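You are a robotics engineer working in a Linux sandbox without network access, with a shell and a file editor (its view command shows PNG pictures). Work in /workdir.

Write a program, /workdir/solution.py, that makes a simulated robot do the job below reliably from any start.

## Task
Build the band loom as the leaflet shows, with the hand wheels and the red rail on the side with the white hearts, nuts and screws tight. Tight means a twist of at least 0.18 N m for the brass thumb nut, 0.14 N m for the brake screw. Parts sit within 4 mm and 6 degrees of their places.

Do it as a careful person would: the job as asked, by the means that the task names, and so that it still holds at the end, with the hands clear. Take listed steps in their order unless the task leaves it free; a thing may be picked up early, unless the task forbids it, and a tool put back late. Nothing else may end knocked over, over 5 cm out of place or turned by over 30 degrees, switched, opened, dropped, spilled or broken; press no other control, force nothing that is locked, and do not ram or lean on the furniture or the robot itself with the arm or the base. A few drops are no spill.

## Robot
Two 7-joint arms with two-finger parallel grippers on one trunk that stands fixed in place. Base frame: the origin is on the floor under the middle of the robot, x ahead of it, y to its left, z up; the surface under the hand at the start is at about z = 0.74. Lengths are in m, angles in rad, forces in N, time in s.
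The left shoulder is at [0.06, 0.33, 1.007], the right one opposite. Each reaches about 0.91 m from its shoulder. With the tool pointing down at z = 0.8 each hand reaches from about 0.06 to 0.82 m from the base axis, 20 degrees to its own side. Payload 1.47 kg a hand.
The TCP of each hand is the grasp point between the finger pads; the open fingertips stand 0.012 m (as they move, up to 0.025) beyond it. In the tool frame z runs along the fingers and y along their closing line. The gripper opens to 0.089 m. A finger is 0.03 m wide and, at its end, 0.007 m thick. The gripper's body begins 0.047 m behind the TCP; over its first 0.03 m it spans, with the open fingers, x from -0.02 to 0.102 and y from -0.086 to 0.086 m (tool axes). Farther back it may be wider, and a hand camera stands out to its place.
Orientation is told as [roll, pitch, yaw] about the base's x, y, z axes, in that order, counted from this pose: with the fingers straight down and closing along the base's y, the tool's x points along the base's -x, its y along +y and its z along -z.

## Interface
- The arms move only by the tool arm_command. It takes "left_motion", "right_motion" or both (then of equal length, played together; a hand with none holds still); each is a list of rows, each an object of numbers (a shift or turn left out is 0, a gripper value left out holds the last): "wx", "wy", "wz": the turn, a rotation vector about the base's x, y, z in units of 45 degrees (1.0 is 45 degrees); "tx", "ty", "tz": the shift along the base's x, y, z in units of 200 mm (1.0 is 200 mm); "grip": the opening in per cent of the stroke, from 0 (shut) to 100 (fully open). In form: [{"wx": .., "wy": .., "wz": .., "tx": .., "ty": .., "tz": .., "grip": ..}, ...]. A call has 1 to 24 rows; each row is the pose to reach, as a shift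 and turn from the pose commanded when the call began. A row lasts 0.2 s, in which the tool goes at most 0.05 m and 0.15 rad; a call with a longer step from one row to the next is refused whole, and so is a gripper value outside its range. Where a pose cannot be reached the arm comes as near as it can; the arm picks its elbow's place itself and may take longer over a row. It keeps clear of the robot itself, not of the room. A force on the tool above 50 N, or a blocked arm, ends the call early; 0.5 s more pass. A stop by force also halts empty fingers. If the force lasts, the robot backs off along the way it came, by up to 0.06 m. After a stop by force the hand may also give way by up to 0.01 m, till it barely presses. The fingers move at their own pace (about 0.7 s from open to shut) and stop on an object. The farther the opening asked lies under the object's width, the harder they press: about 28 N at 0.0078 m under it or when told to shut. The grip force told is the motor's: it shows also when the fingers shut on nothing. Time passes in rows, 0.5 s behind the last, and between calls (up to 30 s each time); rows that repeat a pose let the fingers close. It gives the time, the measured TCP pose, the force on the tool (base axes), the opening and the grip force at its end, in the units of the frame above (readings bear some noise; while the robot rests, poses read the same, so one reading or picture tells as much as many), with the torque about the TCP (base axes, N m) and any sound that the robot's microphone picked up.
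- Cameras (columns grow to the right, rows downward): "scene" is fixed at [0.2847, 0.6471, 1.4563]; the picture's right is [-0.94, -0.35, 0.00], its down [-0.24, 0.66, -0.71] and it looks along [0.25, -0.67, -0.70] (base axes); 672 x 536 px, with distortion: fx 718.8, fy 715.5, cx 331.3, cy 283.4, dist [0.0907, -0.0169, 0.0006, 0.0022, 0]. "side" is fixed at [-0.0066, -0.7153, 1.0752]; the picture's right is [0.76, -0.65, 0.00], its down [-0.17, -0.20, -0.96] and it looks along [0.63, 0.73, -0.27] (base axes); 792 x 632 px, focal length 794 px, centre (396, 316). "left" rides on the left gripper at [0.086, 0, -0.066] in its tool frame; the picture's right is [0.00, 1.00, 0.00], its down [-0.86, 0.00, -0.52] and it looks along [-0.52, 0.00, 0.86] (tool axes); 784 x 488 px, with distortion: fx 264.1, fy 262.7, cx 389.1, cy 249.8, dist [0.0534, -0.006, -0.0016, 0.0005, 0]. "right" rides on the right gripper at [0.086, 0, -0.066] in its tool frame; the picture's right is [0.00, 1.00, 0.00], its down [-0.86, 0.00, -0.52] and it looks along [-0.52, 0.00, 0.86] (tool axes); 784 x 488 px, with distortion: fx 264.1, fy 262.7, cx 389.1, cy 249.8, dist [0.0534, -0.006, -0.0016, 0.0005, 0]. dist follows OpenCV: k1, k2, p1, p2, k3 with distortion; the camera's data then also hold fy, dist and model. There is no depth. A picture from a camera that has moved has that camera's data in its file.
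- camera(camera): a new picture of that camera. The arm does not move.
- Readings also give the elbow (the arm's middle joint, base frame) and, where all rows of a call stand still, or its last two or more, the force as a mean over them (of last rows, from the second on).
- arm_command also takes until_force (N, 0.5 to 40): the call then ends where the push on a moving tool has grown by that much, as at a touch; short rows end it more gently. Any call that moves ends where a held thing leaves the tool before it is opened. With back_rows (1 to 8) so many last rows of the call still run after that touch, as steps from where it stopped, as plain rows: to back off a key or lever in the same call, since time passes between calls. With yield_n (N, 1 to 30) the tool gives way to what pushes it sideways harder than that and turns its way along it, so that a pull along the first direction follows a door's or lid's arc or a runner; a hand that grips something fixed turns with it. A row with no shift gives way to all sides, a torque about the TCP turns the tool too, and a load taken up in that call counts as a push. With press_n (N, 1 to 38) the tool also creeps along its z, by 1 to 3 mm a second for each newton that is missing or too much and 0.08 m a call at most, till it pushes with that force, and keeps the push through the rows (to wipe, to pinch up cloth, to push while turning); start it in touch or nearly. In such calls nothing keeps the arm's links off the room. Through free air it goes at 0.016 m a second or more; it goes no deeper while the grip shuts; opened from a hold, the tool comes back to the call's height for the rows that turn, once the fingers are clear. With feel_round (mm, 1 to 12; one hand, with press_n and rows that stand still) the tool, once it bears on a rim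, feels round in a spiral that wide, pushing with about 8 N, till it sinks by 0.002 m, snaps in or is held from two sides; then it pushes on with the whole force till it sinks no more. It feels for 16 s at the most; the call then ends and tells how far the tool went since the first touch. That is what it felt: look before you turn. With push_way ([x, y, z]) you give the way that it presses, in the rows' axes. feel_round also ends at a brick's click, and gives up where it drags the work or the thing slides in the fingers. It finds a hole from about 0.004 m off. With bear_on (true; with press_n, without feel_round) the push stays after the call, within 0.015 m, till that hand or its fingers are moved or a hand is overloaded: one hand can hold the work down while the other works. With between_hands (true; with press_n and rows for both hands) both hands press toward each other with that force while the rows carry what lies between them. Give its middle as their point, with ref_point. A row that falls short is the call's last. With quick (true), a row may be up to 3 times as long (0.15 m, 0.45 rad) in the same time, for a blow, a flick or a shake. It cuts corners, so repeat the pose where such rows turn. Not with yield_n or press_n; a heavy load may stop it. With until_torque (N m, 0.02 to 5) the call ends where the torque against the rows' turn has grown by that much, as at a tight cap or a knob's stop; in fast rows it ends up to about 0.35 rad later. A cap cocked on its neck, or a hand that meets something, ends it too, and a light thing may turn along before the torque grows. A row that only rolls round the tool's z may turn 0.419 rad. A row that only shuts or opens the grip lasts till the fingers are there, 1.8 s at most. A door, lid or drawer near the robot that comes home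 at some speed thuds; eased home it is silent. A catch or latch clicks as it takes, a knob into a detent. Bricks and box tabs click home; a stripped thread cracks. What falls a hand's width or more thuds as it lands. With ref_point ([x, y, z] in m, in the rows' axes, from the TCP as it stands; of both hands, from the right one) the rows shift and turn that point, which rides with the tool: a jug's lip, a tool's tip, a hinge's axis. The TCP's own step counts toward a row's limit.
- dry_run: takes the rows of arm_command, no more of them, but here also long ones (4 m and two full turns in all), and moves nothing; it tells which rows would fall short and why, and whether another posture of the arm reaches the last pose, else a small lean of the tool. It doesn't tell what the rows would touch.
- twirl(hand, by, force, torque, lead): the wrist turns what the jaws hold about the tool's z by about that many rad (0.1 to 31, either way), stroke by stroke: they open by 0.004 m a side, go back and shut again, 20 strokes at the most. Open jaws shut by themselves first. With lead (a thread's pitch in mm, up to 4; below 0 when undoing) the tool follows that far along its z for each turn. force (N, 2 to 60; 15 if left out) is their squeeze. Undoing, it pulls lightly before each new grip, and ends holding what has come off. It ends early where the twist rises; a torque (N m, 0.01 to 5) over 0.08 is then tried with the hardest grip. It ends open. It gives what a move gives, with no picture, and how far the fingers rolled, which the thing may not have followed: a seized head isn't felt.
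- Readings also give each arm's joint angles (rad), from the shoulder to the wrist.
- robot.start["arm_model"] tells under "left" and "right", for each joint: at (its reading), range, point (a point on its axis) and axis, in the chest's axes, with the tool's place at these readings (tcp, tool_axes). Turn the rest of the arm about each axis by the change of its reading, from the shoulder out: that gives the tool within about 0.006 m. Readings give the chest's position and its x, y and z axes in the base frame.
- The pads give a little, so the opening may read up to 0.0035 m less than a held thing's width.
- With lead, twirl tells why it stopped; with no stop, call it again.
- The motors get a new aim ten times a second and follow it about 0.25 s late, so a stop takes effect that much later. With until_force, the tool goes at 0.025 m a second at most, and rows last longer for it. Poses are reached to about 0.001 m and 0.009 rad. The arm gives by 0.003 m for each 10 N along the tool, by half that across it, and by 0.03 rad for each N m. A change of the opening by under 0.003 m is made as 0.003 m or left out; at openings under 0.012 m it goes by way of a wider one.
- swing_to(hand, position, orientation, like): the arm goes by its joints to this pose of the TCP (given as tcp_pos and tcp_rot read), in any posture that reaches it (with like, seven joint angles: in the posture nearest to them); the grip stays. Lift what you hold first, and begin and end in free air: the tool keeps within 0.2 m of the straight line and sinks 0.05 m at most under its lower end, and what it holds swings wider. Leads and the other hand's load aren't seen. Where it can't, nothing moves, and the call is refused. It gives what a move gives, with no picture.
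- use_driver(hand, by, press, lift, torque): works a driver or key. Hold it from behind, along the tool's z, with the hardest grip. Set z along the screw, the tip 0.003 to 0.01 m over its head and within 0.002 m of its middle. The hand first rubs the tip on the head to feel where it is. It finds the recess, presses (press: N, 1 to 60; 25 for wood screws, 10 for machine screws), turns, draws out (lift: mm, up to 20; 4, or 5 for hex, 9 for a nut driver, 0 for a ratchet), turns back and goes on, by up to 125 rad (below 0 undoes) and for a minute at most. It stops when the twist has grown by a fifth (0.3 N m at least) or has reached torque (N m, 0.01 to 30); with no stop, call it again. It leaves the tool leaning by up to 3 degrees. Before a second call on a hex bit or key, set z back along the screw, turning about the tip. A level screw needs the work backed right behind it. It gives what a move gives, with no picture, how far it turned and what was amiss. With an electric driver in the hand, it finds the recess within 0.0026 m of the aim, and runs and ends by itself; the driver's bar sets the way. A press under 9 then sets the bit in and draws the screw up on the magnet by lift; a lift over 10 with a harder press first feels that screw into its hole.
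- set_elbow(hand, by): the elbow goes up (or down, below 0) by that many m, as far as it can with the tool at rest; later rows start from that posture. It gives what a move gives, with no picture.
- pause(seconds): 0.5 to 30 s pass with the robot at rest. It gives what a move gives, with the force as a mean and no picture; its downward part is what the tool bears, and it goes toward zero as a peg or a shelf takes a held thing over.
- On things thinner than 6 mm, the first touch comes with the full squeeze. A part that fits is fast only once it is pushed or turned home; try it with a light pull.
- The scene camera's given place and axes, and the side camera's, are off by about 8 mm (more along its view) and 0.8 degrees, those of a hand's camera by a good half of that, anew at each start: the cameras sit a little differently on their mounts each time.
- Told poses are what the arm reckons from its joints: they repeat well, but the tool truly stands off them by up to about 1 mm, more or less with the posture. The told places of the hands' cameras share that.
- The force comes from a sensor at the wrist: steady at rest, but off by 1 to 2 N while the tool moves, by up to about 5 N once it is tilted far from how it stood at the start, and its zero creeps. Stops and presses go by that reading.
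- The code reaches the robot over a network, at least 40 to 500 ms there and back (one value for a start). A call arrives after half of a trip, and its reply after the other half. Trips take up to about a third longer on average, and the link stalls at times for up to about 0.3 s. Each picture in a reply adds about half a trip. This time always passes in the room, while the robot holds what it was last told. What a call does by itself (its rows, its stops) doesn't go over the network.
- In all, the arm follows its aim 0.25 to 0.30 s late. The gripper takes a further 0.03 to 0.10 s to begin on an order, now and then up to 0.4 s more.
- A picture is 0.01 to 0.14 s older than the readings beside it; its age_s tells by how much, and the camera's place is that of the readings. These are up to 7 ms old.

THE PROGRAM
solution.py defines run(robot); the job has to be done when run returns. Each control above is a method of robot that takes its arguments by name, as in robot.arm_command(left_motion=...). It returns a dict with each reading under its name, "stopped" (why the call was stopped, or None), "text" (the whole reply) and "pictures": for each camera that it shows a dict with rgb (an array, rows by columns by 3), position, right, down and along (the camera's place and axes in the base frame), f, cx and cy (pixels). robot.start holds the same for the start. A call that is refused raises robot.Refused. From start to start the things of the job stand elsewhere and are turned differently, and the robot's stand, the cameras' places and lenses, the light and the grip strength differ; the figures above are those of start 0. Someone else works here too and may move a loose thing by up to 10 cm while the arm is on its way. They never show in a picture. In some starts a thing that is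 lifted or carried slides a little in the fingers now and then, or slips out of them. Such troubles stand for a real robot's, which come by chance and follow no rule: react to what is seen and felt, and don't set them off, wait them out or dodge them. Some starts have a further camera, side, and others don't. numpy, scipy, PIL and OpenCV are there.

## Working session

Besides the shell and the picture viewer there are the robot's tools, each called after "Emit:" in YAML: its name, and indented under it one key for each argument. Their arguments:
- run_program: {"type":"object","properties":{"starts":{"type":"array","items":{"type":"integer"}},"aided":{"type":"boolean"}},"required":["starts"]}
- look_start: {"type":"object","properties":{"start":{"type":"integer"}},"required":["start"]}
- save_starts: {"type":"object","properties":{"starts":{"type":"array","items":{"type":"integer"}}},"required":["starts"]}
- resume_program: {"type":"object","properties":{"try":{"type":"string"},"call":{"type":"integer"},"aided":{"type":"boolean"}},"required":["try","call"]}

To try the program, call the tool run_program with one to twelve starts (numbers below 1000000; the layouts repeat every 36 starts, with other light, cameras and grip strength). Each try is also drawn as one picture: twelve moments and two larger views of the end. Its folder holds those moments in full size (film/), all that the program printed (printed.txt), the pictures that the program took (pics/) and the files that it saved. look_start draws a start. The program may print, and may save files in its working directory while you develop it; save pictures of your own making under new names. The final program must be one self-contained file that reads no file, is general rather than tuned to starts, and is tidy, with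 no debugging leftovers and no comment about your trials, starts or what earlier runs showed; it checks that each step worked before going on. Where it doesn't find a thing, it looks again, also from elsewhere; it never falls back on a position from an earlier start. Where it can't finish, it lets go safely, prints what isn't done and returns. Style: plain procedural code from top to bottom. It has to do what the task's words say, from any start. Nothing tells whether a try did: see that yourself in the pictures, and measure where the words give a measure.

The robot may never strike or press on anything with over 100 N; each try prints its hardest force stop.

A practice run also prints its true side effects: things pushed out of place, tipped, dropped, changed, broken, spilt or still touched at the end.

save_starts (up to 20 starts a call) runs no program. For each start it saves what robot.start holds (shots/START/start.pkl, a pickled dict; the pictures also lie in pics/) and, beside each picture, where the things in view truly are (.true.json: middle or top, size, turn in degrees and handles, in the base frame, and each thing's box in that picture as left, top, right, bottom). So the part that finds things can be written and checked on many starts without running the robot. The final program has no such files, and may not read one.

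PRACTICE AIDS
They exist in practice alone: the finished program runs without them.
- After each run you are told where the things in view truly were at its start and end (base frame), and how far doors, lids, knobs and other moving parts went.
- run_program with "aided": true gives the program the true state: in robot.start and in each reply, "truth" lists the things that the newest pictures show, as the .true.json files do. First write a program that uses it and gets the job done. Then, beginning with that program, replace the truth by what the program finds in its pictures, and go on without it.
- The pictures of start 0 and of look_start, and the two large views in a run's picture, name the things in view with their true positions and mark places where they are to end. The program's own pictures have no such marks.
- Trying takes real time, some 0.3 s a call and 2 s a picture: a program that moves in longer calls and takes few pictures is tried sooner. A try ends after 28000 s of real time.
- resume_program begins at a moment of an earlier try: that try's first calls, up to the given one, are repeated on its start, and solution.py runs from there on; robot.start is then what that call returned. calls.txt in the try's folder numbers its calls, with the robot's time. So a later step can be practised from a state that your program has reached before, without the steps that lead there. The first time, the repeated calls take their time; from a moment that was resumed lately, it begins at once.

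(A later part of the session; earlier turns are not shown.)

```bash
cd /workdir; wc -l src/*.py; cat src/a_head.py src/b_model.py
```

```text
   175 src/a_head.py
   180 src/b_model.py
   280 src/c_arm.py
   199 src/d_see.py
   394 src/e_find.py
   175 src/f_survey.py
   234 src/g_plan.py
   444 src/h_handle.py
   100 src/i_task.py
  2181 total
"""Builds the band loom of the leaflet with two arms and their hand cameras.

Every thing is a small solid model.  The models are found in the pictures by their colours and edges,
and the same models serve to plan grips and paths that touch nothing.  Poses are 4 x 4 matrices.
"""
import itertools

import cv2
import numpy as np
from scipy.spatial.transform import Rotation

MM = 0.001
X, Y, Z = np.eye(3)
HANDS = ("left", "right")
TABLE_Z, MAT_Z, BASE_Z = 0.740, 0.748, 0.772
CRUISE_Z, SKIM_Z = 0.822, 0.780  # the levels that clear a loose post on end, and any other loose part
FULL_GAP = 0.089
PLAY = 0.014  # how much wider than a part the fingers open
APPROACH = 0.055  # the straight last stretch to a grip
HOVER = 0.012  # how far over its place a part is lined up
SLACK = 0.008  # a part that ends no more than this too high has entered its seat
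PITCH, THREAD = 0.001, 0.006  # the threads' pitch and their length till tight
SURE, LIKELY = 0.55, 0.42  # how well a model has to agree with the pictures
TOOL_AT_ZERO = np.diag([-1.0, 1.0, -1.0])
CAMERA_AT = np.array([0.0865, 0.0, -0.0657])
CAMERA_AXES = np.array([[0.0, -0.8559, -0.5171], [1.0, 0.0, 0.0], [0.0, -0.5171, 0.8559]])

# Solids in mm: boxes (x0, x1, y0, y1, z0, z1) and drums along z (radius, z0, z1, x, y).
# Marks on their faces: rings (radius, z, x, y) and pits (x0, x1, y0, y1, z).
# rests: the thing's own directions that may point up as it lies.  poises: more of them, in which it isn't steady.
# flip: a half turn about this axis doesn't show.  footed: it matters all the same, for it puts the thing on its head.
# twin: turned over about the x axis at this height, it differs in small details only.
RAIL_BOXES = [(-128, 128, -9, 9, -3, 9), (-115.7, -104.3, -9, 9, -9, -3), (104.3, 115.7, -9, 9, -9, -3)]
RAIL_RINGS = [(3.7, 9, 0, 0), (3.7, -3, 0, 0)]
BEAM_DRUMS = [(19.8, -90.5, -82, 0, 0), (6, -82, 79, 0, 0), (15, -56, 56, 0, 0)]
SHAPES = {
    "base": dict(
        colour="blue", rests=[Z], flip=Z, bevel=0.1, boxes=[(-90, 90, -150, 150, -24, 0)],
        drums=[(3, 0, 90, -68, 0), (3, 0, 90, 68, 0)],
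        pits=[(x - 9.4, x + 9.4, y - 16.4, y + 16.4, 0) for x in (-68, 68) for y in (-110, 110)]
        + [(x - 18.4, x + 18.4, -16.4, 16.4, 0) for x in (-59, 59)]),
    "mat": dict(colour="green", rests=[Z], flip=Z, boxes=[(-180, 180, -425, 425, -8, 0)]),
    "leaflet": dict(colour="white", rests=[0.866 * Z - 0.5 * X], boxes=[(-1, 1, -210.5, 210.5, -12, 290)]),
    "cradle": dict(colour="wood", rests=[Z], flip=Z, boxes=[(x - 9, x + 9, *rest) for x in (-68, 68) for rest in (
        (-16, 16, -18, -2), (-16, -6.3, -2, 17.7), (6.3, 16, -2, 17.7))]),
    "heddle stand": dict(colour="wood", rests=[Z], flip=Z, boxes=[(-14, 14, -58, 58, -9, 10)]),
    "screw block": dict(colour="wood", rests=[Z], flip=Z, boxes=[(-50, 50, -15, 15, -12, 12)],
                        rings=[(3.8, 12, -30, 0), (3.8, 12, 30, 0)]),
    "notched post": dict(colour="wood", rests=[Z, -Z, X, Y], flip=Z, boxes=[
        (-16, 16, -9, 9, -34, 14), (-16, -6.6, -9, 9, 14, 34), (6.6, 16, -9, 9, 14, 34)]),
    "grooved post": dict(
        colour="wood", rests=[Z, X, Y, -Y], flip=Y, footed=True, rings=[(4, -34, 0, 9), (4, 34, 0, 9)],
        boxes=[(-16, 16, -10, 18, -34, 34), (-16, -3.7, -18, -10, -34, 34), (3.7, 16, -18, -10, -34, 34)]),
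    "warp beam": dict(colour="striped", rests=[X], drums=BEAM_DRUMS + [(20, -44, 44, 0, 0)],
                      rings=[(20, z, 0, 0) for z in range(-28, 29, 8)]),
    "cloth beam": dict(colour="cream", rests=[X], drums=BEAM_DRUMS + [(15.4, -44, 44, 0, 0)]),
    "red rail": dict(colour="red", rests=[Z, -Z, Y], flip=Z, twin=3, boxes=RAIL_BOXES,
                     rings=RAIL_RINGS + [(2.8, z, x, 0) for x in (-110, 110) for z in (-9, 9)]),
    "blue rail": dict(colour="blue", rests=[Z, -Z, Y], flip=Z, twin=3, boxes=RAIL_BOXES, rings=RAIL_RINGS),
    "washer": dict(colour="brown", rests=[Z, X], flip=X, bevel=0.35, drums=[(12, -4, 4, 0, 0)],
                   rings=[(3.7, -4, 0, 0), (3.7, 4, 0, 0)]),
    "nut": dict(colour="brass", rests=[Z, -Z, X], twin=2, bevel=0.35, drums=[(13, -3, 7, 0, 0), (7, -7, -3, 0, 0)],
                rings=[(3.5, -7, 0, 0), (3.5, 7, 0, 0)]),
    "screw": dict(colour="grey", rests=[X, -Z], poises=[0.881 * X + 0.473 * Z], shank=range(-14, 3, 2),
                  bevel=0.5, drums=[(13, 6, 16, 0, 0), (3, -16, 6, 0, 0)]),
    "heddle": dict(colour="orange", rests=[0.9992 * X + 0.04 * Z], poises=[Z], flip=Z,
                   boxes=[(-2.8, 2.8, -48, 48, -45, 29), (-5.8, 5.8, -33.7, 33.7, 29, 44.5)]),
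}

# Grips in mm: the closing axis, the width there, the points to grip and how far the fingertips may reach past them.
POST_POINTS = [(0, 0, -21), (0, 0, 0), (0, 0, 21)]
POST_END_GRIP = (Z, 68, [(0, 0, 0)], (5, -3))
RAIL_POINTS = [(x, 0, 3) for x in (0, -45, 45, -70, 70, -115, 115)]
RAIL_GRIPS = [(Y, 18, RAIL_POINTS, (8, 3.5, 0)), (Z, 12, [(0, 0, 3)], (6, 0, -4))]
BEAM_POINTS = [(0, 0, -8), (0, 0, -36), (0, 0, 36)]
BEAM_END_GRIPS = [(Y, 12, [(0, 0, 74)], (6, 3)), (Z, 8.5, [(0, 0, -86.25)], (-9,))]
FRAME_POINTS = [(0, y, z) for y in (-41, 41) for z in (-37, -8, 21)] + [(0, 0, -38)]
GRIPS = {
    "notched post": [(Y, 18, POST_POINTS, (11, 3, -5)), (X, 32, POST_POINTS, (11, 3, -5)), POST_END_GRIP],
    "grooved post": [(X, 32, POST_POINTS, (11, 3)), (Y, 36, POST_POINTS, (11, 3)), POST_END_GRIP],
    "warp beam": [(Y, 40, BEAM_POINTS, (12, 7, 4))] + BEAM_END_GRIPS,
    "cloth beam": [(Y, 30.8, BEAM_POINTS, (12, 7, 4))] + BEAM_END_GRIPS,
    "red rail": RAIL_GRIPS,
    "blue rail": RAIL_GRIPS,
    "washer": [(Y, 24, [(0, 0, 0)], (8, 2, 0.5, -1.5, -3.5)), (Z, 8, [(0, 0, 0)], (6, 0))],
    "nut": [(Y, 26, [(0, 0, 2)], (6, 3.5, 1.5, -1, -3)), (Z, 14, [(0, 0, 0)], (7, 0))],
    "screw": [(Y, 26, [(0, 0, 11)], (8, 5, 3, 1.5, 0)), (Z, 11.8, [(0, 0, 11)], (6, 0, -5.5, -8)),
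              (Y, 6, [(0, 0, -2), (0, 0, -8), (0, 0, -13)], (5, 2))],
    "heddle": [(X, 12, [(0, 0, 37)], (6,)), (Y, 68, [(0, 0, 37)], (6, 2, -2, -7)), (X, 5.4, FRAME_POINTS, (6,))],
}

HOLDERS = {"warp beam": "cradle", "cloth beam": "cradle", "heddle": "heddle stand"}

# Ranges of hue in degrees, and of saturation and brightness as shares of the most.
COLOURS = {
    "blue": [(190, 245, 0.2, 1, 0.08, 1)],
    "green": [(95, 180, 0.12, 1, 0.08, 1)],
    "red": [(-25, 16, 0.3, 1, 0.12, 1)],
    "wood": [(18, 62, 0.15, 0.85, 0.15, 1)],
    "orange": [(14, 45, 0.35, 1, 0.12, 1)],
    "brown": [(0, 33, 0.15, 0.9, 0.12, 1)],
    "cream": [(15, 75, 0.03, 0.75, 0.2, 1)],
    "white": [(0, 360, 0, 0.3, 0.4, 1)],
    "striped": [(180, 430, 0, 1, 0.15, 1)],
    "brass": [(30, 85, 0.18, 1, 0.12, 1), (0, 360, 0, 0.25, 0.72, 1)],
    "grey": [(0, 360, 0, 0.19, 0, 0.7), (180, 440, 0, 0.28, 0, 0.6), (0, 360, 0, 0.5, 0, 0.14)],
    "steel": [(0, 360, 0, 0.19, 0, 1), (180, 440, 0, 0.28, 0, 0.6), (0, 360, 0, 0.5, 0, 0.14)],
}

# The state of the work: the robot's last readings, its calibration, the things, the seats and what each hand holds.
S = {}


class Trouble(Exception):
    """A step did not go as planned."""


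class Blocked(Trouble):
    """The hand can't get to a pose."""


# ---------------------------------------------------------------- poses

def turn(axis, degrees):
    """Rotation matrices about an axis, for one angle or many."""
    return Rotation.from_rotvec(np.multiply.outer(np.radians(degrees), axis)).as_matrix()


def rotvec(R):
    return Rotation.from_matrix(R).as_rotvec()


def pose(p=(0, 0, 0), R=np.eye(3)):
    p, R = np.asarray(p, float), np.asarray(R, float)
    T = np.zeros(np.broadcast_shapes(p.shape[:-1], R.shape[:-2]) + (4, 4))
    T[..., :3, :3], T[..., :3, 3], T[..., 3, 3] = R, p, 1
    return T


def inverse(T):
    R = np.swapaxes(T[..., :3, :3], -1, -2)
    return pose(-np.einsum("...ij,...j->...i", R, T[..., :3, 3]), R)


def shifted(T, shift):
    return pose(T[..., :3, 3] + shift, T[..., :3, :3])


def nudged(T, step):
    """The pose shifted by step[:3] and turned about its own origin by step[3:], in base axes."""
    return pose(T[:3, 3] + step[:3], Rotation.from_rotvec(step[3:]).as_matrix() @ T[:3, :3])


def step_between(A, B):
    return np.r_[B[:3, 3] - A[:3, 3], rotvec(B[:3, :3] @ A[:3, :3].T)]


def apply(T, points):
    return np.asarray(points) @ T[:3, :3].T + T[:3, 3]


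def length(v):
    return np.sqrt(np.einsum("...i,...i", v, v))


def unit(v):
    return v / np.maximum(length(v), 1e-9)[..., None]


def turn_onto(a, b):
    """The shortest turn that takes one direction to another."""
    axis = np.cross(a, b)
    if length(axis) < 1e-6:
        axis = np.cross(a, np.eye(3)[np.argmin(np.abs(a))])
    return turn(unit(axis), np.degrees(np.arccos(np.clip(unit(a) @ unit(b), -1, 1))))

# ---------------------------------------------------------------- solid models

def inside(model, points):
    """Which points lie in the model's solids."""
    p = points[:, None]
    hit = ((p > model["boxes"][:, 0]) & (p < model["boxes"][:, 1])).all(2).any(1)
    r, z0, z1, x, y = model["drums"].T
    return hit | ((np.hypot(p[..., 0] - x, p[..., 1] - y) < r) & (p[..., 2] > z0) & (p[..., 2] < z1)).any(1)


def blocked(model, points, eye, margin):
    """Which sight lines from the points to the eye pass through the model, grown by the margin."""
    p, d = points[:, None], (eye - points)[:, None] + 1e-9
    a, b = (model["boxes"][:, 0] - margin - p) / d, (model["boxes"][:, 1] + margin - p) / d
    hit = (np.maximum(np.minimum(a, b).max(2), 0) < np.minimum(np.maximum(a, b).min(2), 1)).any(1)
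    if len(model["drums"]):
        r, z0, z1, x, y = model["drums"].T
        px, py, flat = p[..., 0] - x, p[..., 1] - y, d[..., 0] ** 2 + d[..., 1] ** 2
        middle = -(px * d[..., 0] + py * d[..., 1]) / flat
        half = np.sqrt(np.maximum(middle ** 2 - (px * px + py * py - (r + margin) ** 2) / flat, 0))
        a, b = (z0 - margin - p[..., 2]) / d[..., 2], (z1 + margin - p[..., 2]) / d[..., 2]
        enter = np.maximum(np.maximum(np.minimum(a, b), middle - half), 0)
        hit |= (enter < np.minimum(np.minimum(np.maximum(a, b), middle + half), 1)).any(1)
    return hit


def line_samples(a, b, spacing):
    """Rows of point, tangent and shift by the bevel along a line."""
    n = max(int(round(length(b - a) / spacing)), 1)
    return np.c_[a + (b - a) * (np.arange(n)[:, None] + 0.5) / n, np.tile(unit(b - a), (n, 1)), np.zeros((n, 3))]


def ring_samples(r, z, x, y, spacing):
    n = max(int(2 * np.pi * r / spacing), 10)
    a = np.arange(n) * 2 * np.pi / n
    return np.c_[x + r * np.cos(a), y + r * np.sin(a), np.full(n, z), -np.sin(a), np.cos(a), np.zeros((n, 4))]


def solid(boxes=(), drums=()):
    """Boxes and drums in mm as a model, with a box round each drum for the clearance tests."""
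    boxes = np.array(boxes, float).reshape(-1, 3, 2).transpose(0, 2, 1) * MM
    drums = np.array(drums, float).reshape(-1, 5) * MM
    hulls = np.array(list(boxes) + [[[x - r, y - r, z0], [x + r, y + r, z1]] for r, z0, z1, x, y in drums])
    return dict(boxes=boxes, drums=drums, hulls=hulls)


def make_model(shape):
    """The solids of a shape, points on its edges and points in its body."""
    model = solid(shape.get("boxes", ()), shape.get("drums", ()))
    low, high = model["hulls"][:, 0].min(0), model["hulls"][:, 1].max(0)
    size = length(high - low)
    spacing = np.clip(size / 22, 2.5 * MM, 7 * MM)
    edges = [ring_samples(r, z, x, y, spacing) for r, z0, z1, x, y in model["drums"] for z in (z0, z1)]
    for box in model["boxes"]:
        for axis, i, j in itertools.product(range(3), (0, 1), (0, 1)):
            ends = np.tile(box[np.roll([0, i, j], axis), range(3)], (2, 1))
            ends[:, axis] = box[:, axis]
            edges.append(line_samples(*ends, spacing))
    edges = np.vstack(edges)
    level = np.abs(edges[:, 5:6]) < 0.5
    u = np.where(level, Z, X)
    v = np.cross(edges[:, 3:6], u)
    corners = np.array([a * u + b * v for a in (-1, 1) for b in (-1, 1)])
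    filled = np.array([inside(model, edges[:, :3] + 0.2 * MM * corner) for corner in corners])
    edges[:, 6:] = shape.get("bevel", 0.12) * MM * (corners * filled[..., None]).sum(0) * (2 - filled.sum(0))[:, None]
    edges = [edges[filled.sum(0) % 2 == 1]]
    edges += [ring_samples(*np.array(ring) * MM, spacing) for ring in shape.get("rings", ())]
    for x0, x1, y0, y1, z in shape.get("pits", ()):
        corners = np.array([(x0, y0, z), (x1, y0, z), (x1, y1, z), (x0, y1, z)]) * MM
        edges += [line_samples(corners[k - 1], corners[k], 4 * MM) for k in range(4)]
    body = low + (high - low) * np.random.default_rng(0).uniform(0.06, 0.94, (600, 3))
    flips = np.array([np.eye(3)] + ([turn(shape["flip"], 180)] if "flip" in shape else []))
    body = body[inside(model, body)][:60]
    patches = [(body, shape["colour"])] + ([(np.outer(shape["shank"], Z * MM), "steel")] if "shank" in shape else [])
    return dict(model, edges=np.vstack(edges), body=body, patches=patches, size=size, spacing=spacing,
                low=low, high=high, radius=length(np.maximum(-low, high)), round=not len(model["boxes"]), flips=flips,
                colour=shape["colour"], rests=np.array(shape["rests"] + shape.get("poises", [])), steady=shape["rests"],
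                twin=pose(2 * shape["twin"] * MM * Z, turn(X, 180)) if "twin" in shape else np.eye(4),
                footed="footed" in shape, swaps=flips[:1] if "footed" in shape else flips)


def angles_to(model, R, others):
    """The angles in degrees from an orientation to others, not counting turns that change nothing."""
    between = np.swapaxes(others @ model["flips"][:, None], -1, -2) @ R
    cosine = between[..., 2, 2] if model["round"] else (np.trace(between, axis1=-2, axis2=-1) - 1) / 2
    return np.degrees(np.arccos(np.clip(cosine.max(0), -1, 1)))


def distinct(model, R, degrees):
    """The numbers of the orientations that differ from all earlier ones."""
    left, kept = np.arange(len(R)), []
    while len(left):
        kept.append(left[0])
        left = left[angles_to(model, R[left[0]], R[left]) > degrees]
    return kept


def visible_edges(model, eye):
    """The edge and outline points that show from an eye given in the model's frame."""
    edges = [model["edges"]]
    for r, z0, z1, x, y in model["drums"]:
        away = np.hypot(eye[0] - x, eye[1] - y)
        if away > 1.5 * r:
            for a in np.arctan2(eye[1] - y, eye[0] - x) + np.array([-1, 1]) * np.arccos(r / away):
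                foot = np.array([x + r * np.cos(a), y + r * np.sin(a), z0])
                edges.append(line_samples(foot, foot + Z * (z1 - z0), model["spacing"]))
    edges = np.vstack(edges)
    edges = edges[~blocked(model, edges[:, :3], eye, -0.1 * MM)]
    return np.c_[edges[:, :3] + edges[:, 6:], edges[:, 3:6]]


def outline_table(model):
    """For 12 x 24 viewing directions, 36 of the edge points that show."""
    if "table" not in model:
        ways = [turn(Z, 15 * j - 172.5) @ turn(Y, 15 * i + 7.5) @ Z for i in range(12) for j in range(24)]
        rows = [visible_edges(model, (0.3 + model["size"]) * way) for way in ways]
        model["table"] = np.array([e[np.linspace(0, len(e) - 1, 36).astype(int)] for e in rows], np.float32)
    return model["table"]


def lowest(model, R):
    """How far the model reaches below its origin, for one orientation or many."""
    up = R[..., 2, :][..., None, :]
    middle, half = model["boxes"].mean(1), np.diff(model["boxes"], axis=1)[:, 0] / 2
    r, z0, z1, x, y = model["drums"].T
    boxes = (np.abs(up) * half - up * middle).sum(-1)
    drums = (r * np.hypot(up[..., 0], up[..., 1]) - np.minimum(up[..., 2] * z0, up[..., 2] * z1)
             - up[..., 0] * x - up[..., 1] * y)
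    return np.concatenate([boxes, drums], -1).max(-1)


def tip_reach(gap):
    """How far the fingertips stand beyond the TCP at an opening."""
    return np.sqrt(0.055 ** 2 - (0.0355 - (FULL_GAP - gap) / 2) ** 2) - 0.030


def finger_boxes(gap):
    """The fingers (four boxes) and their links in the tool frame, in mm."""
    g, e = gap / 2 / MM, tip_reach(gap) / MM
    side = [(15, g, g + 7, e - 12, e), (16, g, g + 16, e - 42, e - 9), (15, g, g + 28, e - 60, e - 40),
            (13, 20, g + 52, -90, e - 56)]
    return [(-x, x, *sorted((s * y0, s * y1)), z0, z1) for x, y0, y1, z0, z1 in side for s in (-1, 1)]


def finger_model(gap):
    return solid(finger_boxes(gap))


def hand_model(gap):
    """Fingers, body, camera and wrist in the tool frame."""
    return solid(finger_boxes(gap) + [(-31, 31, -55, 55, -160, -47), (68, 112, -16, 16, -100, -52),
                                      (30, 80, -8, 8, -130, -80), (-58, -30, -17, 17, -123, -77),
                                      (-45, 45, -50, 50, -300, -150)])


def placed_boxes(model, T):
    """Frames and half sizes of a model's boxes at one pose or many."""
    frames = T[..., None, :, :] @ pose(model["hulls"].mean(1))
    return frames, np.broadcast_to(np.diff(model["hulls"], axis=1)[:, 0] / 2, frames.shape[:-2] + (3,))


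def gaps(boxes, others, far=0.03):
    """The free distance from each of the boxes to the nearest of the others, up to far."""
    frames, halves = boxes[0].reshape(-1, 4, 4), boxes[1].reshape(-1, 3)
    result, middles, radii = np.full(len(frames), far), frames[:, :3, 3].copy(), length(halves)
    for frame, half in zip(*others):
        t = (middles - frame[:3, 3]) @ frame[:3, :3]
        near = np.flatnonzero(length(np.maximum(np.abs(t) - half, 0)) - radii < result)
        if not len(near):
            continue
        axes = np.swapaxes(frames[near, :3, :3], 1, 2) @ frame[:3, :3]
        crossed = np.cross(axes[:, :, None], np.eye(3)).reshape(-1, 9, 3)
        ways = np.concatenate([axes, np.broadcast_to(np.eye(3), axes.shape), crossed], 1)
        apart = (np.abs(ways @ t[near, :, None]) - np.abs(ways @ np.swapaxes(axes, 1, 2)) @ halves[near, :, None]
                 )[..., 0] - np.abs(ways) @ half
        apart = np.where(length(ways) > 0.05, apart / np.maximum(length(ways), 0.05), -1)
        result[near] = np.minimum(result[near], apart.max(1))
    return result.reshape(boxes[0].shape[:-2])
```

```bash
cd /workdir; cat src/c_arm.py src/d_see.py
```

```text
# ---------------------------------------------------------------- the arms

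def arm_poses(hand, joints):
    """Tool poses, joint places and joint axes for rows of joint angles."""
    arm = S["arms"][hand]
    R, t = np.tile(np.eye(3), (len(joints), 1, 1)), np.tile(S["chest"], (len(joints), 1))
    places, axes = [], []
    for axis, point, angle in zip(unit(np.array(arm["axis"])), np.array(arm["point"]), (joints - arm["at"]).T):
        places.append(R @ point + t)
        axes.append(R @ axis)
        K = np.cross(np.eye(3), axis)
        R = R @ (np.eye(3) + np.sin(angle)[:, None, None] * K + (1 - np.cos(angle))[:, None, None] * K @ K)
        t = places[-1] - R @ point
    return pose(R @ arm["tcp"] + t, R @ np.array(arm["tool_axes"]).T), np.stack(places, 1), np.stack(axes, 1)


def shoulder(hand):
    return S["chest"] + S["arms"][hand]["point"][0]


def solve_arm(hand, T):
    """Elbow-up joint angles that come nearest to each tool pose, and by how much they miss it."""
    sense = np.sign(S["arms"][hand]["axis"][0][2])
    wrist = T[:, :3, 3] - 0.15 * T[:, :3, 2] - shoulder(hand)
    bearing = np.arctan2(wrist[:, 1], wrist[:, 0])
    joints = np.tile([0, 0.2, 0, 1.8, 0, 1.2, 0], (len(T), 1))
    joints[:, 0] = sense * bearing
    joints[:, 6] = sense * (bearing - np.arctan2(-T[:, 0, 1], T[:, 1, 1]) + np.pi)
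    low, high = np.array([[-2.8, -1.2, 0, 0.64, -1.9, 0.25, -9], [2.8, 1.6, 0, 3.0, 1.9, 2.8, 9]])
    for _ in range(14):
        now, places, axes = arm_poses(hand, joints)
        error = np.c_[T[:, :3, 3] - now[:, :3, 3], 0.15 * np.cross(now[:, :3, :3], T[:, :3, :3], axis=1).sum(2)]
        J = np.concatenate([np.cross(axes, now[:, None, :3, 3] - places), 0.3 * axes], 2)
        pull = (J @ error[..., None])[..., 0]
        J[((joints <= low) & (pull <= 0)) | ((joints >= high) & (pull >= 0))] = 0
        step = (J @ np.linalg.solve(np.swapaxes(J, 1, 2) @ J + 2e-4 * np.eye(6), error[..., None]))[..., 0]
        joints = np.clip(joints + step / np.maximum(np.abs(step).max(1, keepdims=True) / 0.5, 1), low, high)
    joints[:, 6] = (joints[:, 6] + np.pi) % (2 * np.pi) - np.pi
    return joints, length(error) + (np.einsum("nij,nij->n", now[:, :3, :3], T[:, :3, :3]) < 2)


def in_reach(hand, T):
    """Joint angles for tool poses, and which of them are reached with room to spare at the wrist."""
    joints, miss = solve_arm(hand, T)
    return joints, (miss < 1 * MM) & (np.abs(joints[:, 6]) < 2.75)


def other_hand(hand):
    return HANDS[1 - HANDS.index(hand)]


def arm_room(hand, joints, around):
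    """The free room of the forearm among things, and of the wrist in front of the other arm."""
    places = arm_poses(hand, joints)[1]
    along = places[:, 4] - places[:, 3]
    side = unit(np.cross(Z, along) + 1e-6)
    frames = pose(places[:, 3] + along / 2, np.stack([unit(along), side, np.cross(unit(along), side)], 2))
    halves = np.c_[length(along) / 2 + 0.06, np.tile([0.085, 0.065], (len(joints), 1))]
    apart = length(places[:, 4:, :2] - shoulder(other_hand(hand))[:2]).min(1)
    return np.minimum(gaps((frames, halves), around), apart - 0.235)


def obstacles(without=()):
    """The boxes of the robot's columns and of all things, the lost ones where they were last."""
    skipped = list(without) + list(S["held"].values())
    placed = [(t["kind"], t.get("last") if t["pose"] is None else t["pose"]) for t in S["things"]
              if t["kind"] != "mat" and not any(t is other for other in skipped)]
    parts = [placed_boxes(S["models"][kind], T) for kind, T in placed if T is not None]
    parts += [placed_boxes(solid([(-75, 75, -75, 75, -270, 70)]), pose(shoulder(hand))) for hand in HANDS]
    return np.concatenate([p[0] for p in parts]), np.concatenate([p[1] for p in parts])


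def floors():
    parts = [placed_boxes(solid([(-2000, 2000, -2000, 2000, -200, 0)]), pose(TABLE_Z * Z))]
    parts += [placed_boxes(S["models"]["mat"], t["pose"]) for t in every("mat")]
    return np.concatenate([p[0] for p in parts]), np.concatenate([p[1] for p in parts])


def hand_room(T, gap, around, far=0.03):
    """The least free room of the hand at tool poses; the fingers may come closer to things than its body."""
    boxes = placed_boxes(hand_model(gap), T)
    spare = np.where(np.arange(boxes[0].shape[-3]) < 4, 0, 3 * MM)
    to_floor = gaps(boxes, floors(), 0.008) - 2 * spare
    return np.minimum(gaps(boxes, around, far) - spare, np.where(to_floor > 1 * MM, 1, to_floor - 1 * MM)).min(-1)


def every(kind):
    return [t for t in S["things"] if t["kind"] == kind and t["pose"] is not None]


def joint_state(hand):
    """The told tool pose, and how it shifts and turns with each joint."""
    reading = S["reading"]
    R = Rotation.from_euler("xyz", reading[hand + "_tcp_rot"]).as_matrix()
    T = pose(reading[hand + "_tcp_pos"], R @ TOOL_AT_ZERO)
    _, places, axes = arm_poses(hand, np.array([reading[hand + "_joint angles"]]))
    return T, np.c_[np.cross(axes[0], T[:3, 3] - places[0]), axes[0]].T


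def tool_pose(hand):
    told, levers = joint_state(hand)
    return nudged(told, levers @ S["zero"][hand])


def finger_gap(hand):
    return S["reading"][hand + "_finger_gap"]


def contact_force(hand):
    return np.array(S["reading"][hand + "_contact_force"])


def command(control, **arguments):
    """Calls one of the robot's controls and keeps its readings."""
    reply = getattr(S["robot"], control)(**arguments)
    if "left_tcp_pos" in reply:
        S["reading"] = reply
    return reply


def rows_from(start, poses):
    steps = [step_between(start, T) / np.repeat([0.2, np.pi / 4], 3) for T in poses]
    return [dict(zip(("tx", "ty", "tz", "wx", "wy", "wz"), map(float, step))) for step in steps]


def move(hand, goals, gap=None, pace=1.0, rest=0, **options):
    """Moves in straight lines through the goals; tells why the move was stopped, if it was."""
    path, last = [], tool_pose(hand)
    for goal in np.reshape(goals, (-1, 4, 4)):
        step = step_between(last, goal)
        n = int(max(length(step[:3]) / 0.046, length(step[3:]) / 0.14) / pace) + 1
        path += [nudged(last, step * (k + 1) / n) for k in range(n)]
        last = goal
    path += [last] * rest
    for first in range(0, len(path), 20):
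        start, some = tool_pose(hand), path[first:first + 20]
        if first:
            some.insert(0, path[first - 1])
        rows = rows_from(start, some)
        if gap is not None:
            rows = [dict(row, grip=float(np.clip(100 * gap / FULL_GAP, 0, 100))) for row in rows]
        stopped = command("arm_command", **{hand + "_motion": rows}, **options)["stopped"]
        held, miss = S["held"][hand], step_between(some[-1], tool_pose(hand))
        if held and finger_gap(hand) < max(held["width"] - 5 * MM, held["width"] / 2):
            T = tool_pose(hand) @ held["in_hand"]
            T[2, 3] = ground_under(T[:3, 3]) + lowest(S["models"][held["kind"]], T[:3, :3])
            S["held"][hand], held["last"] = None, T
            raise Trouble(f"the {held['kind']} slipped out of the fingers")
        if stopped or length(miss[:3]) > 6 * MM or length(miss[3:]) > 0.04:
            return stopped or "fell short"
    return None


def grip(hand, gap):
    move(hand, tool_pose(hand), gap=gap)


def natural_joints(hand):
    """The arm's joint angles with the elbow up, at the pose it has."""
    joints = solve_arm(hand, tool_pose(hand)[None])[0][0]
    joints[6] += 2 * np.pi * np.round((S["reading"][hand + "_joint angles"][6] - joints[6]) / (2 * np.pi))
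    return joints


def swing(hand, T):
    """Goes to a pose in free air and takes up the elbow-up posture there."""
    command("swing_to", hand=hand, position=T[:3, 3].tolist(), like=solve_arm(hand, T[None])[0][0].tolist(),
            orientation=Rotation.from_matrix(T[:3, :3] @ TOOL_AT_ZERO).as_euler("xyz").tolist())


def path_room(hand, path, gap, around):
    """The free room of a hand, and of what it holds, at each tool pose."""
    held = S["held"][hand]
    room = np.minimum(hand_room(path, gap, around), gaps(placed_boxes(hand_model(gap), path), floors()).min(1))
    if held:
        boxes = placed_boxes(S["models"][held["kind"]], path @ held["in_hand"])
        room = np.minimum(room, np.minimum(gaps(boxes, around), gaps(boxes, floors())).min(1))
    return room


def sagged(hand, path, gap, around):
    """A path lowered as far as it stays free, so that a part that slips has not far to fall."""
    held, drops = S["held"][hand], np.arange(0, 0.2, 0.01)
    tools = shifted(path, -np.outer(drops[1:], Z)[:, None]).reshape(-1, 4, 4)
    bottoms = [T[:, 2, 3] - lowest(model, T[:, :3, :3])
               for model, T in ((hand_model(gap), tools), (S["models"][held["kind"]], tools @ held["in_hand"]))]
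    free = np.min(bottoms, 0) > (CRUISE_Z if loose(every("notched post") + every("grooved post")) else SKIM_Z)
    if not free.any():
        return path
    joints, reached = in_reach(hand, tools[free])
    room = np.minimum(path_room(hand, tools[free], gap, around), arm_room(hand, joints, around))
    free[free] = reached & (room > 0.025)
    least = path[:, 2, 3] - drops[free.reshape(-1, len(path)).cumprod(0).sum(0)]
    least[[0, -1]] = path[[0, -1], 2, 3]
    ramps = (least - length(path[:, None, :2, 3] - path[:, :2, 3])).max(1)
    return shifted(path, np.outer(np.minimum(ramps - path[:, 2, 3], 0), Z))


def free_path(hand, goal, gap):
    """The lowest free path to the goal: up, across by the joints, and down."""
    start, held = tool_pose(hand), S["held"][hand]
    around = obstacles()
    first, last = natural_joints(hand), solve_arm(hand, goal[None])[0][0]
    best, under = (-1, None), 0.03
    if held:
        ends = np.array([start, goal]) @ held["in_hand"]
        bottoms = ends[:, 2, 3] - lowest(S["models"][held["kind"]], ends[:, :3, :3])
        under = max(under, start[2, 3] - bottoms[0], goal[2, 3] - bottoms[1])
    heights = CRUISE_Z + under + np.array([0, 0.03, 0.06, 0.09, 0.12, 0.16, 0.2, 0.26])
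    for height in [0] * int(length(goal[:2, 3] - start[:2, 3]) < 0.04) + list(heights):
        raised = np.array([shifted(T, Z * max(height - T[2, 3], 0)) for T in (start, goal)])
        knots = [first, *solve_arm(hand, raised)[0], last]
        knots[1][6] += 2 * np.pi * np.round((first[6] - knots[1][6]) / (2 * np.pi))
        knots[2][6] += 2 * np.pi * np.round((last[6] - knots[2][6]) / (2 * np.pi))
        legs = [a + (b - a) * np.linspace(0, 1, int(np.abs(b - a).max() / 0.025) + 2)[1:, None]
                for a, b in zip(knots, knots[1:])]
        joints = np.vstack(legs)
        path = arm_poses(hand, joints)[0]
        room = np.minimum(path_room(hand, path, gap, around), arm_room(hand, joints, around))
        from_ends = np.minimum(length(path[:, :2, 3] - start[:2, 3]), length(path[:, :2, 3] - goal[:2, 3]))
        need = np.clip(min(room[0], room[-1]) - 2 * MM + from_ends / 3, -1, 0.018)
        if (room - need).min() > best[0]:
            best = ((room - need).min(), path)
        if best[0] >= 0:
            break
    if best[0] < -8 * MM:
        raise Blocked("no free path")
    kept, path = [start], sagged(hand, best[1], gap, around) if held else best[1]
    for T, following in zip(path, path[1:]):
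        step = step_between(kept[-1], following)
        bend = unit(T[:3, 3] - kept[-1][:3, 3]) @ unit(following[:3, 3] - T[:3, 3])
        if length(step[:3]) > 0.045 or length(step[3:]) > 0.135 or (bend < 0.8 and length(step[:3]) > 0.015):
            kept.append(T)
    return np.array(kept[1:] + [goal])


def park_pose(hand):
    side = np.sign(shoulder(hand)[1])
    return pose((0.33, side * 0.52, 1.06), turn(Z, 180 + side * 35) @ TOOL_AT_ZERO)


def park(hand):
    if length(tool_pose(hand)[:3, 3] - park_pose(hand)[:3, 3]) > 0.02:
        cross(hand, park_pose(hand), None, 0)


def travel(hand, goal, gap=None, rest=1):
    """Takes the hand to a pose through free air, with the other hand out of the way."""
    park(other_hand(hand))
    cross(hand, goal, gap, rest)


def make_room(hand):
    """Draws a hand that has got stuck away from the other arm, if nothing is in the way."""
    here = tool_pose(hand)
    away = unit((here[:3, 3] - shoulder(other_hand(hand))) * [1, 1, 0])
    path = shifted(here, np.outer([0.015, 0.03, 0.045], away))
    if path_room(hand, path, finger_gap(hand), obstacles()).min() > 5 * MM:
        move(hand, path[-1])


def cross(hand, goal, gap, rest):
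    """Goes to a pose along a free path; where the hand or its load comes down on something, it lifts off again."""
    unloaded = contact_force(hand)
    for attempt in range(3):
        if attempt == 2:
            make_room(hand)
        sag = arm_poses(hand, natural_joints(hand)[None])[1][0, 3, 2] - S["reading"][hand + "_elbow"][2]
        if sag > 0.04:
            command("set_elbow", hand=hand, by=float(sag))
        path = free_path(hand, goal, max(finger_gap(hand), gap or 0))
        stopped = move(hand, path, gap=gap, rest=rest)
        if stopped and (contact_force(hand) - unloaded)[2] > 4:
            move(hand, shifted(tool_pose(hand), 0.03 * Z), pace=0.3)
            raise Trouble(f"the {hand} hand came down on something")
        if stopped != "fell short":
            break
    if stopped:
        raise (Blocked if stopped == "fell short" else Trouble)(f"the {hand} hand was stopped on its way: {stopped}")


# ---------------------------------------------------------------- pictures

def make_view(picture, hand, tool, levers, gap):
    """A picture freed of its distortion, with its edges and the part of it that the fingers leave free."""
    f, cx, cy = picture["f"], picture["cx"], picture["cy"]
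    height, width = picture["rgb"].shape[:2]
    lens, ideal = (np.array([[f, 0, cx], [0, fy, cy], [0, 0, 1]]) for fy in (picture.get("fy", f), f))
    u, v = cv2.initUndistortRectifyMap(lens, np.array(picture.get("dist", np.zeros(5)), float), None, ideal,
                                       (width, height), cv2.CV_32FC1)
    rgb = cv2.GaussianBlur(cv2.remap(picture["rgb"].astype(np.float32), u, v, cv2.INTER_CUBIC), (0, 0), 0.6)
    axes = Rotation.from_matrix(np.array([picture["right"], picture["down"], picture["along"]]).T).as_matrix()
    view = dict(hand=hand, told=tool, levers=levers, on_tool=inverse(tool) @ pose(picture["position"], axes),
                gap=gap, f=f, centre=np.array([cx, cy]), rgb=np.clip(rgb + 0.5, 0, 255).astype(np.uint8),
                framed=(u > 3) & (u < width - 4) & (v > 3) & (v < height - 4))
    place_view(view)
    fingers = np.zeros((height, width), np.uint8)
    for box in finger_model(gap)["boxes"]:
        corners = project(view, apply(view["tool"], list(itertools.product(*box.T))))[0]
        cv2.fillConvexPoly(fingers, cv2.convexHull(corners.astype(np.int32)), 1)
    view["free"] = view["framed"] & (cv2.dilate(fingers, np.ones((9, 9))) == 0)
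    dx, dy = (cv2.Sobel(rgb, cv2.CV_32F, *order) for order in ((1, 0), (0, 1)))
    heading = np.arctan2((2 * dx * dy).sum(2), (dx * dx - dy * dy).sum(2)) / 2 + np.pi / 2
    edges = cv2.Canny(dx.astype(np.int16), dy.astype(np.int16), 22, 40, L2gradient=True) > 0
    view["edges"] = np.where(edges & view["free"], (heading * 16 / np.pi).astype(int) % 16, -9).astype(np.int8)
    return view


def take_view(hand):
    picture = command("camera", camera=hand)["pictures"][hand]
    return make_view(picture, hand, *joint_state(hand), finger_gap(hand))


def place_view(view):
    """Sets where the tool and its camera truly stood, by the calibration."""
    view["tool"] = nudged(view["told"], view["levers"] @ S["zero"][view["hand"]])
    view["camera"] = view["tool"] @ view["on_tool"] @ S["mount"][view["hand"]]


def project(view, points):
    """Pixels of points, and the points in the camera's frame."""
    local = apply(inverse(view["camera"]), points)
    return local[..., :2] / np.maximum(local[..., 2:], 1e-3) * view["f"] + view["centre"], local


def at_pixels(image, uv):
    """The picture's values at pixels; those outside it read as its border."""
    height, width = image.shape[:2]
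    rows, columns = np.clip(uv[..., 1] + 0.5, 0, height - 1), np.clip(uv[..., 0] + 0.5, 0, width - 1)
    return image[rows.astype(int), columns.astype(int)]


def has_colour(rgb, colour):
    """Which pixels of a picture have the colour."""
    hue, saturation, brightness = cv2.split(cv2.cvtColor(rgb * np.float32(1 / 255), cv2.COLOR_RGB2HSV))
    return np.any([((hue - h0) % 360 <= h1 - h0) & (saturation >= s0) & (saturation <= s1) & (brightness >= b0)
                   & (brightness <= b1) for h0, h1, s0, s1, b0, b1 in COLOURS[colour]], 0)


def edge_distances(view, coloured):
    """For 8 headings, each pixel's distance in quarter pixels to an edge that runs that way beside the colour."""
    edges = np.where(cv2.dilate(coloured, np.ones((5, 5))) > 0, view["edges"], -9)
    away = (((edges < 0) | ((edges - 2 * k + 1) & 15 > 3)).astype(np.uint8) for k in range(8))
    distances = (np.minimum(cv2.distanceTransform(a, cv2.DIST_L2, 3), 63) for a in away)
    return np.array([cv2.convertScaleAbs(d, alpha=4) for d in distances])


def outline_match(model, poses, view, slack, edges=None):
    """For many poses: the share of the outline that is in the picture, and the share that lies near edges."""
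    T = (inverse(view["camera"]) @ poses).astype(np.float32)
    if edges is None:
        way = -unit(np.einsum("nij,ni->nj", T[:, :3, :3], T[:, :3, 3]))
        row = np.minimum(np.arccos(np.clip(way[:, 2], -1, 1)) * 12 / np.pi, 11).astype(int)
        column = (np.arctan2(way[:, 1], way[:, 0]) * 12 / np.pi + 12).astype(int) % 24
        edges = outline_table(model)[row * 24 + column]
    turned = edges.reshape(*edges.shape[:-2], -1, 3).astype(np.float32) @ np.swapaxes(T[:, :3, :3], 1, 2)
    points, tangents = turned[:, 0::2] + T[:, None, :3, 3], turned[:, 1::2]
    depth = np.maximum(points[..., 2], 1e-3)
    x, y = points[..., 0] / depth, points[..., 1] / depth
    heading = np.arctan2(tangents[..., 1] - y * tangents[..., 2], tangents[..., 0] - x * tangents[..., 2])
    height, width = view["free"].shape
    u = np.clip(x * view["f"] + np.float32(view["centre"][0] + 0.5), 0, width - 1).astype(np.int32)
    v = np.clip(y * view["f"] + np.float32(view["centre"][1] + 0.5), 0, height - 1).astype(np.int32)
    shown = view["free"][v, u]
    away = view["distances"][(heading * (8 / np.pi) + 8).astype(np.int32) % 8, v, u]
    near = 1 - away / np.minimum(6 + 4 * slack * view["f"] / depth, 250)
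    return shown.mean(1), (shown * np.maximum(near, 0)).mean(1)


def unhidden(view, points, others):
    """Which points none of the other things hides."""
    eye, seen = view["camera"][:3, 3], np.ones(len(points), bool)
    sight = unit(points - eye)
    for other in others:
        model, back = S["models"][other["kind"]], inverse(other["pose"])
        close = np.flatnonzero(length(np.cross(sight, other["pose"][:3, 3] - eye)) < model["radius"])
        if len(close) and other["kind"] != "mat":
            seen[close] &= ~blocked(model, apply(back, points[close]), apply(back, eye), -0.4 * MM)
    return seen


def shown_edges(model, T, view, others):
    """The model's edge points that a view shows, in the model's frame."""
    eye = view["camera"][:3, 3]
    edges = visible_edges(model, apply(inverse(T), eye))
    points, back = apply(T, edges[:, :3]), inverse(view["tool"])
    keep = at_pixels(view["framed"], project(view, points)[0])
    keep &= ~blocked(finger_model(view["gap"]), apply(back, points), apply(back, eye), 1 * MM)
    return edges[keep][unhidden(view, points[keep], others)]


def edge_misses(edges, T, view, radius):
    """How far across, in pixels, the nearest picture edge is from each model edge point, and how that changes."""
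    points = apply(T, edges[:, :3])
    uv, local = project(view, points)
    along = unit(project(view, points + 0.2 * MM * edges[:, 3:] @ T[:3, :3].T)[0] - uv)
    across = along[:, ::-1] * [-1, 1]
    offsets = np.arange(-np.ceil(radius) - 1, np.ceil(radius) + 1.1, 0.5)
    grid = (uv[:, None, None] + across[:, None, None] * offsets[:, None]
            + along[:, None, None] * np.array([-1, 1])[:, None, None]).astype(np.float32).reshape(len(uv), -1, 2)
    strips = cv2.remap(view["rgb"], grid, None, cv2.INTER_CUBIC).astype(np.float32).reshape(len(uv), 2, -1, 3)
    profile = strips.mean(1)
    slope = length(profile[:, 2:] - profile[:, :-2])
    before, peak, after = slope[:, :-2], slope[:, 1:-1], slope[:, 2:]
    straight = length(strips[:, 0, 2:-2] - strips[:, 1, 2:-2]) < peak + 3
    offsets = offsets[2:-2] + 0.25 * (before - after) / np.minimum(before - 2 * peak + after, -1e-6)
    merit = np.where((peak >= before) & (peak > after) & (peak > 4) & straight & (np.abs(offsets) < radius),
                     peak / (peak + 8) * np.exp(-(offsets / radius) ** 2), 0)
    best = np.arange(len(uv)), merit.argmax(1)
    pull = np.c_[across, -(across * local[:, :2]).sum(1) / local[:, 2]] * view["f"] / local[:, 2:]
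    miss = np.where(merit[best] > 0, offsets[best], 0)
    weight = np.where(merit[best] > 0, peak[best] / (peak[best] + 8) / (1 + (3 * miss / radius) ** 2), 0)
    outward = pull @ view["camera"][:3, :3].T
    return dict(miss=miss, weight=weight, by_thing=np.c_[outward, np.cross(points - T[:3, 3], outward)],
                by_camera=-np.c_[pull, np.cross(local, pull)])


def fit_pose(kind, T, views, others=(), radii=(4, 3, 2, 1.5, 1.5), spread=(0.02, 0.02, 0.02, 0.5, 0.5, 0.5),
             axes=np.eye(3)):
    """Moves a model onto the edges in the views; spread tells how far it may shift and turn along the axes."""
    model, start = S["models"][kind], T
    both = np.kron(np.eye(2), axes)
    prior = both @ np.diag(1 / np.square(spread)) @ both.T
    for k, radius in enumerate(radii):
        if k % 2 == 0:
            shown = [(view, shown_edges(model, T, view, others)) for view in views]
        H, g = prior.copy(), prior @ step_between(T, start)
        for view, edges in shown:
            if len(edges) > 5:
                e = edge_misses(edges, T, view, radius)
                H += e["by_thing"].T * e["weight"] @ e["by_thing"]
                g += e["by_thing"].T * e["weight"] @ e["miss"]
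        T = nudged(T, np.linalg.solve(H, g))
    return T


def colour_share(model, T, view, others):
    """How well the thing's colour shows where it should, from 0 to 1."""
    shares = [1]
    for patch, colour in model["patches"]:
        points = apply(T, patch)
        uv = project(view, points)[0]
        coloured = has_colour(at_pixels(view["rgb"], uv)[None], colour)[0]
        coloured = coloured[unhidden(view, points, others) & at_pixels(view["free"], uv)]
        shares.append((coloured.sum() + 1) / (0.7 * len(coloured) + 1))
    return min(shares)


def edge_scores(model, T, view, others, radius=2.5):
    """The model's edge points that a view shows, and how well each lies on an edge of the picture, from 0 to 1."""
    edges = shown_edges(model, T, view, others)
    if len(edges) < 6:
        return edges[:0], np.zeros(0)
    e = edge_misses(edges, T, view, radius)
    return edges, (e["weight"] > 0) * np.exp(-(e["miss"] / (0.48 * radius)) ** 2)


def agreement(kind, T, views, others=(), radius=2.5, cap=np.inf):
    """How well the views bear out a thing at a pose, from 0 to 1, and how many whole views of it they hold.

    It counts no more than cap times what its edges along any one axis score, for stripes can mimic the long ones.
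    """
    model, found, shown = S["models"][kind], np.zeros(3), np.zeros(3)
    for view in views:
        edges, scores = edge_scores(model, T, view, others, radius)
        if len(edges):
            shares = edges[:, 3:] ** 2 / len(visible_edges(model, apply(inverse(T), view["camera"][:3, 3])))
            found, shown = found + scores @ shares * colour_share(model, T, view, others), shown + shares.sum(0)
    score = found.sum() / max(shown.sum(), 1e-9)
    return min(score, cap * np.min((found + 0.05 * score + 1e-9) / (shown + 0.05))), shown.sum()


def twin_gain(kind, T, views, others):
    """By how many edge points the views bear out a part's twin pose better than this one."""
    model = S["models"][kind]
    here, twin = (sum((edge_scores(model, U, view, others)[1] - 0.4).sum() for view in views)
                  for U in (T, T @ model["twin"]))
    return twin - here
```

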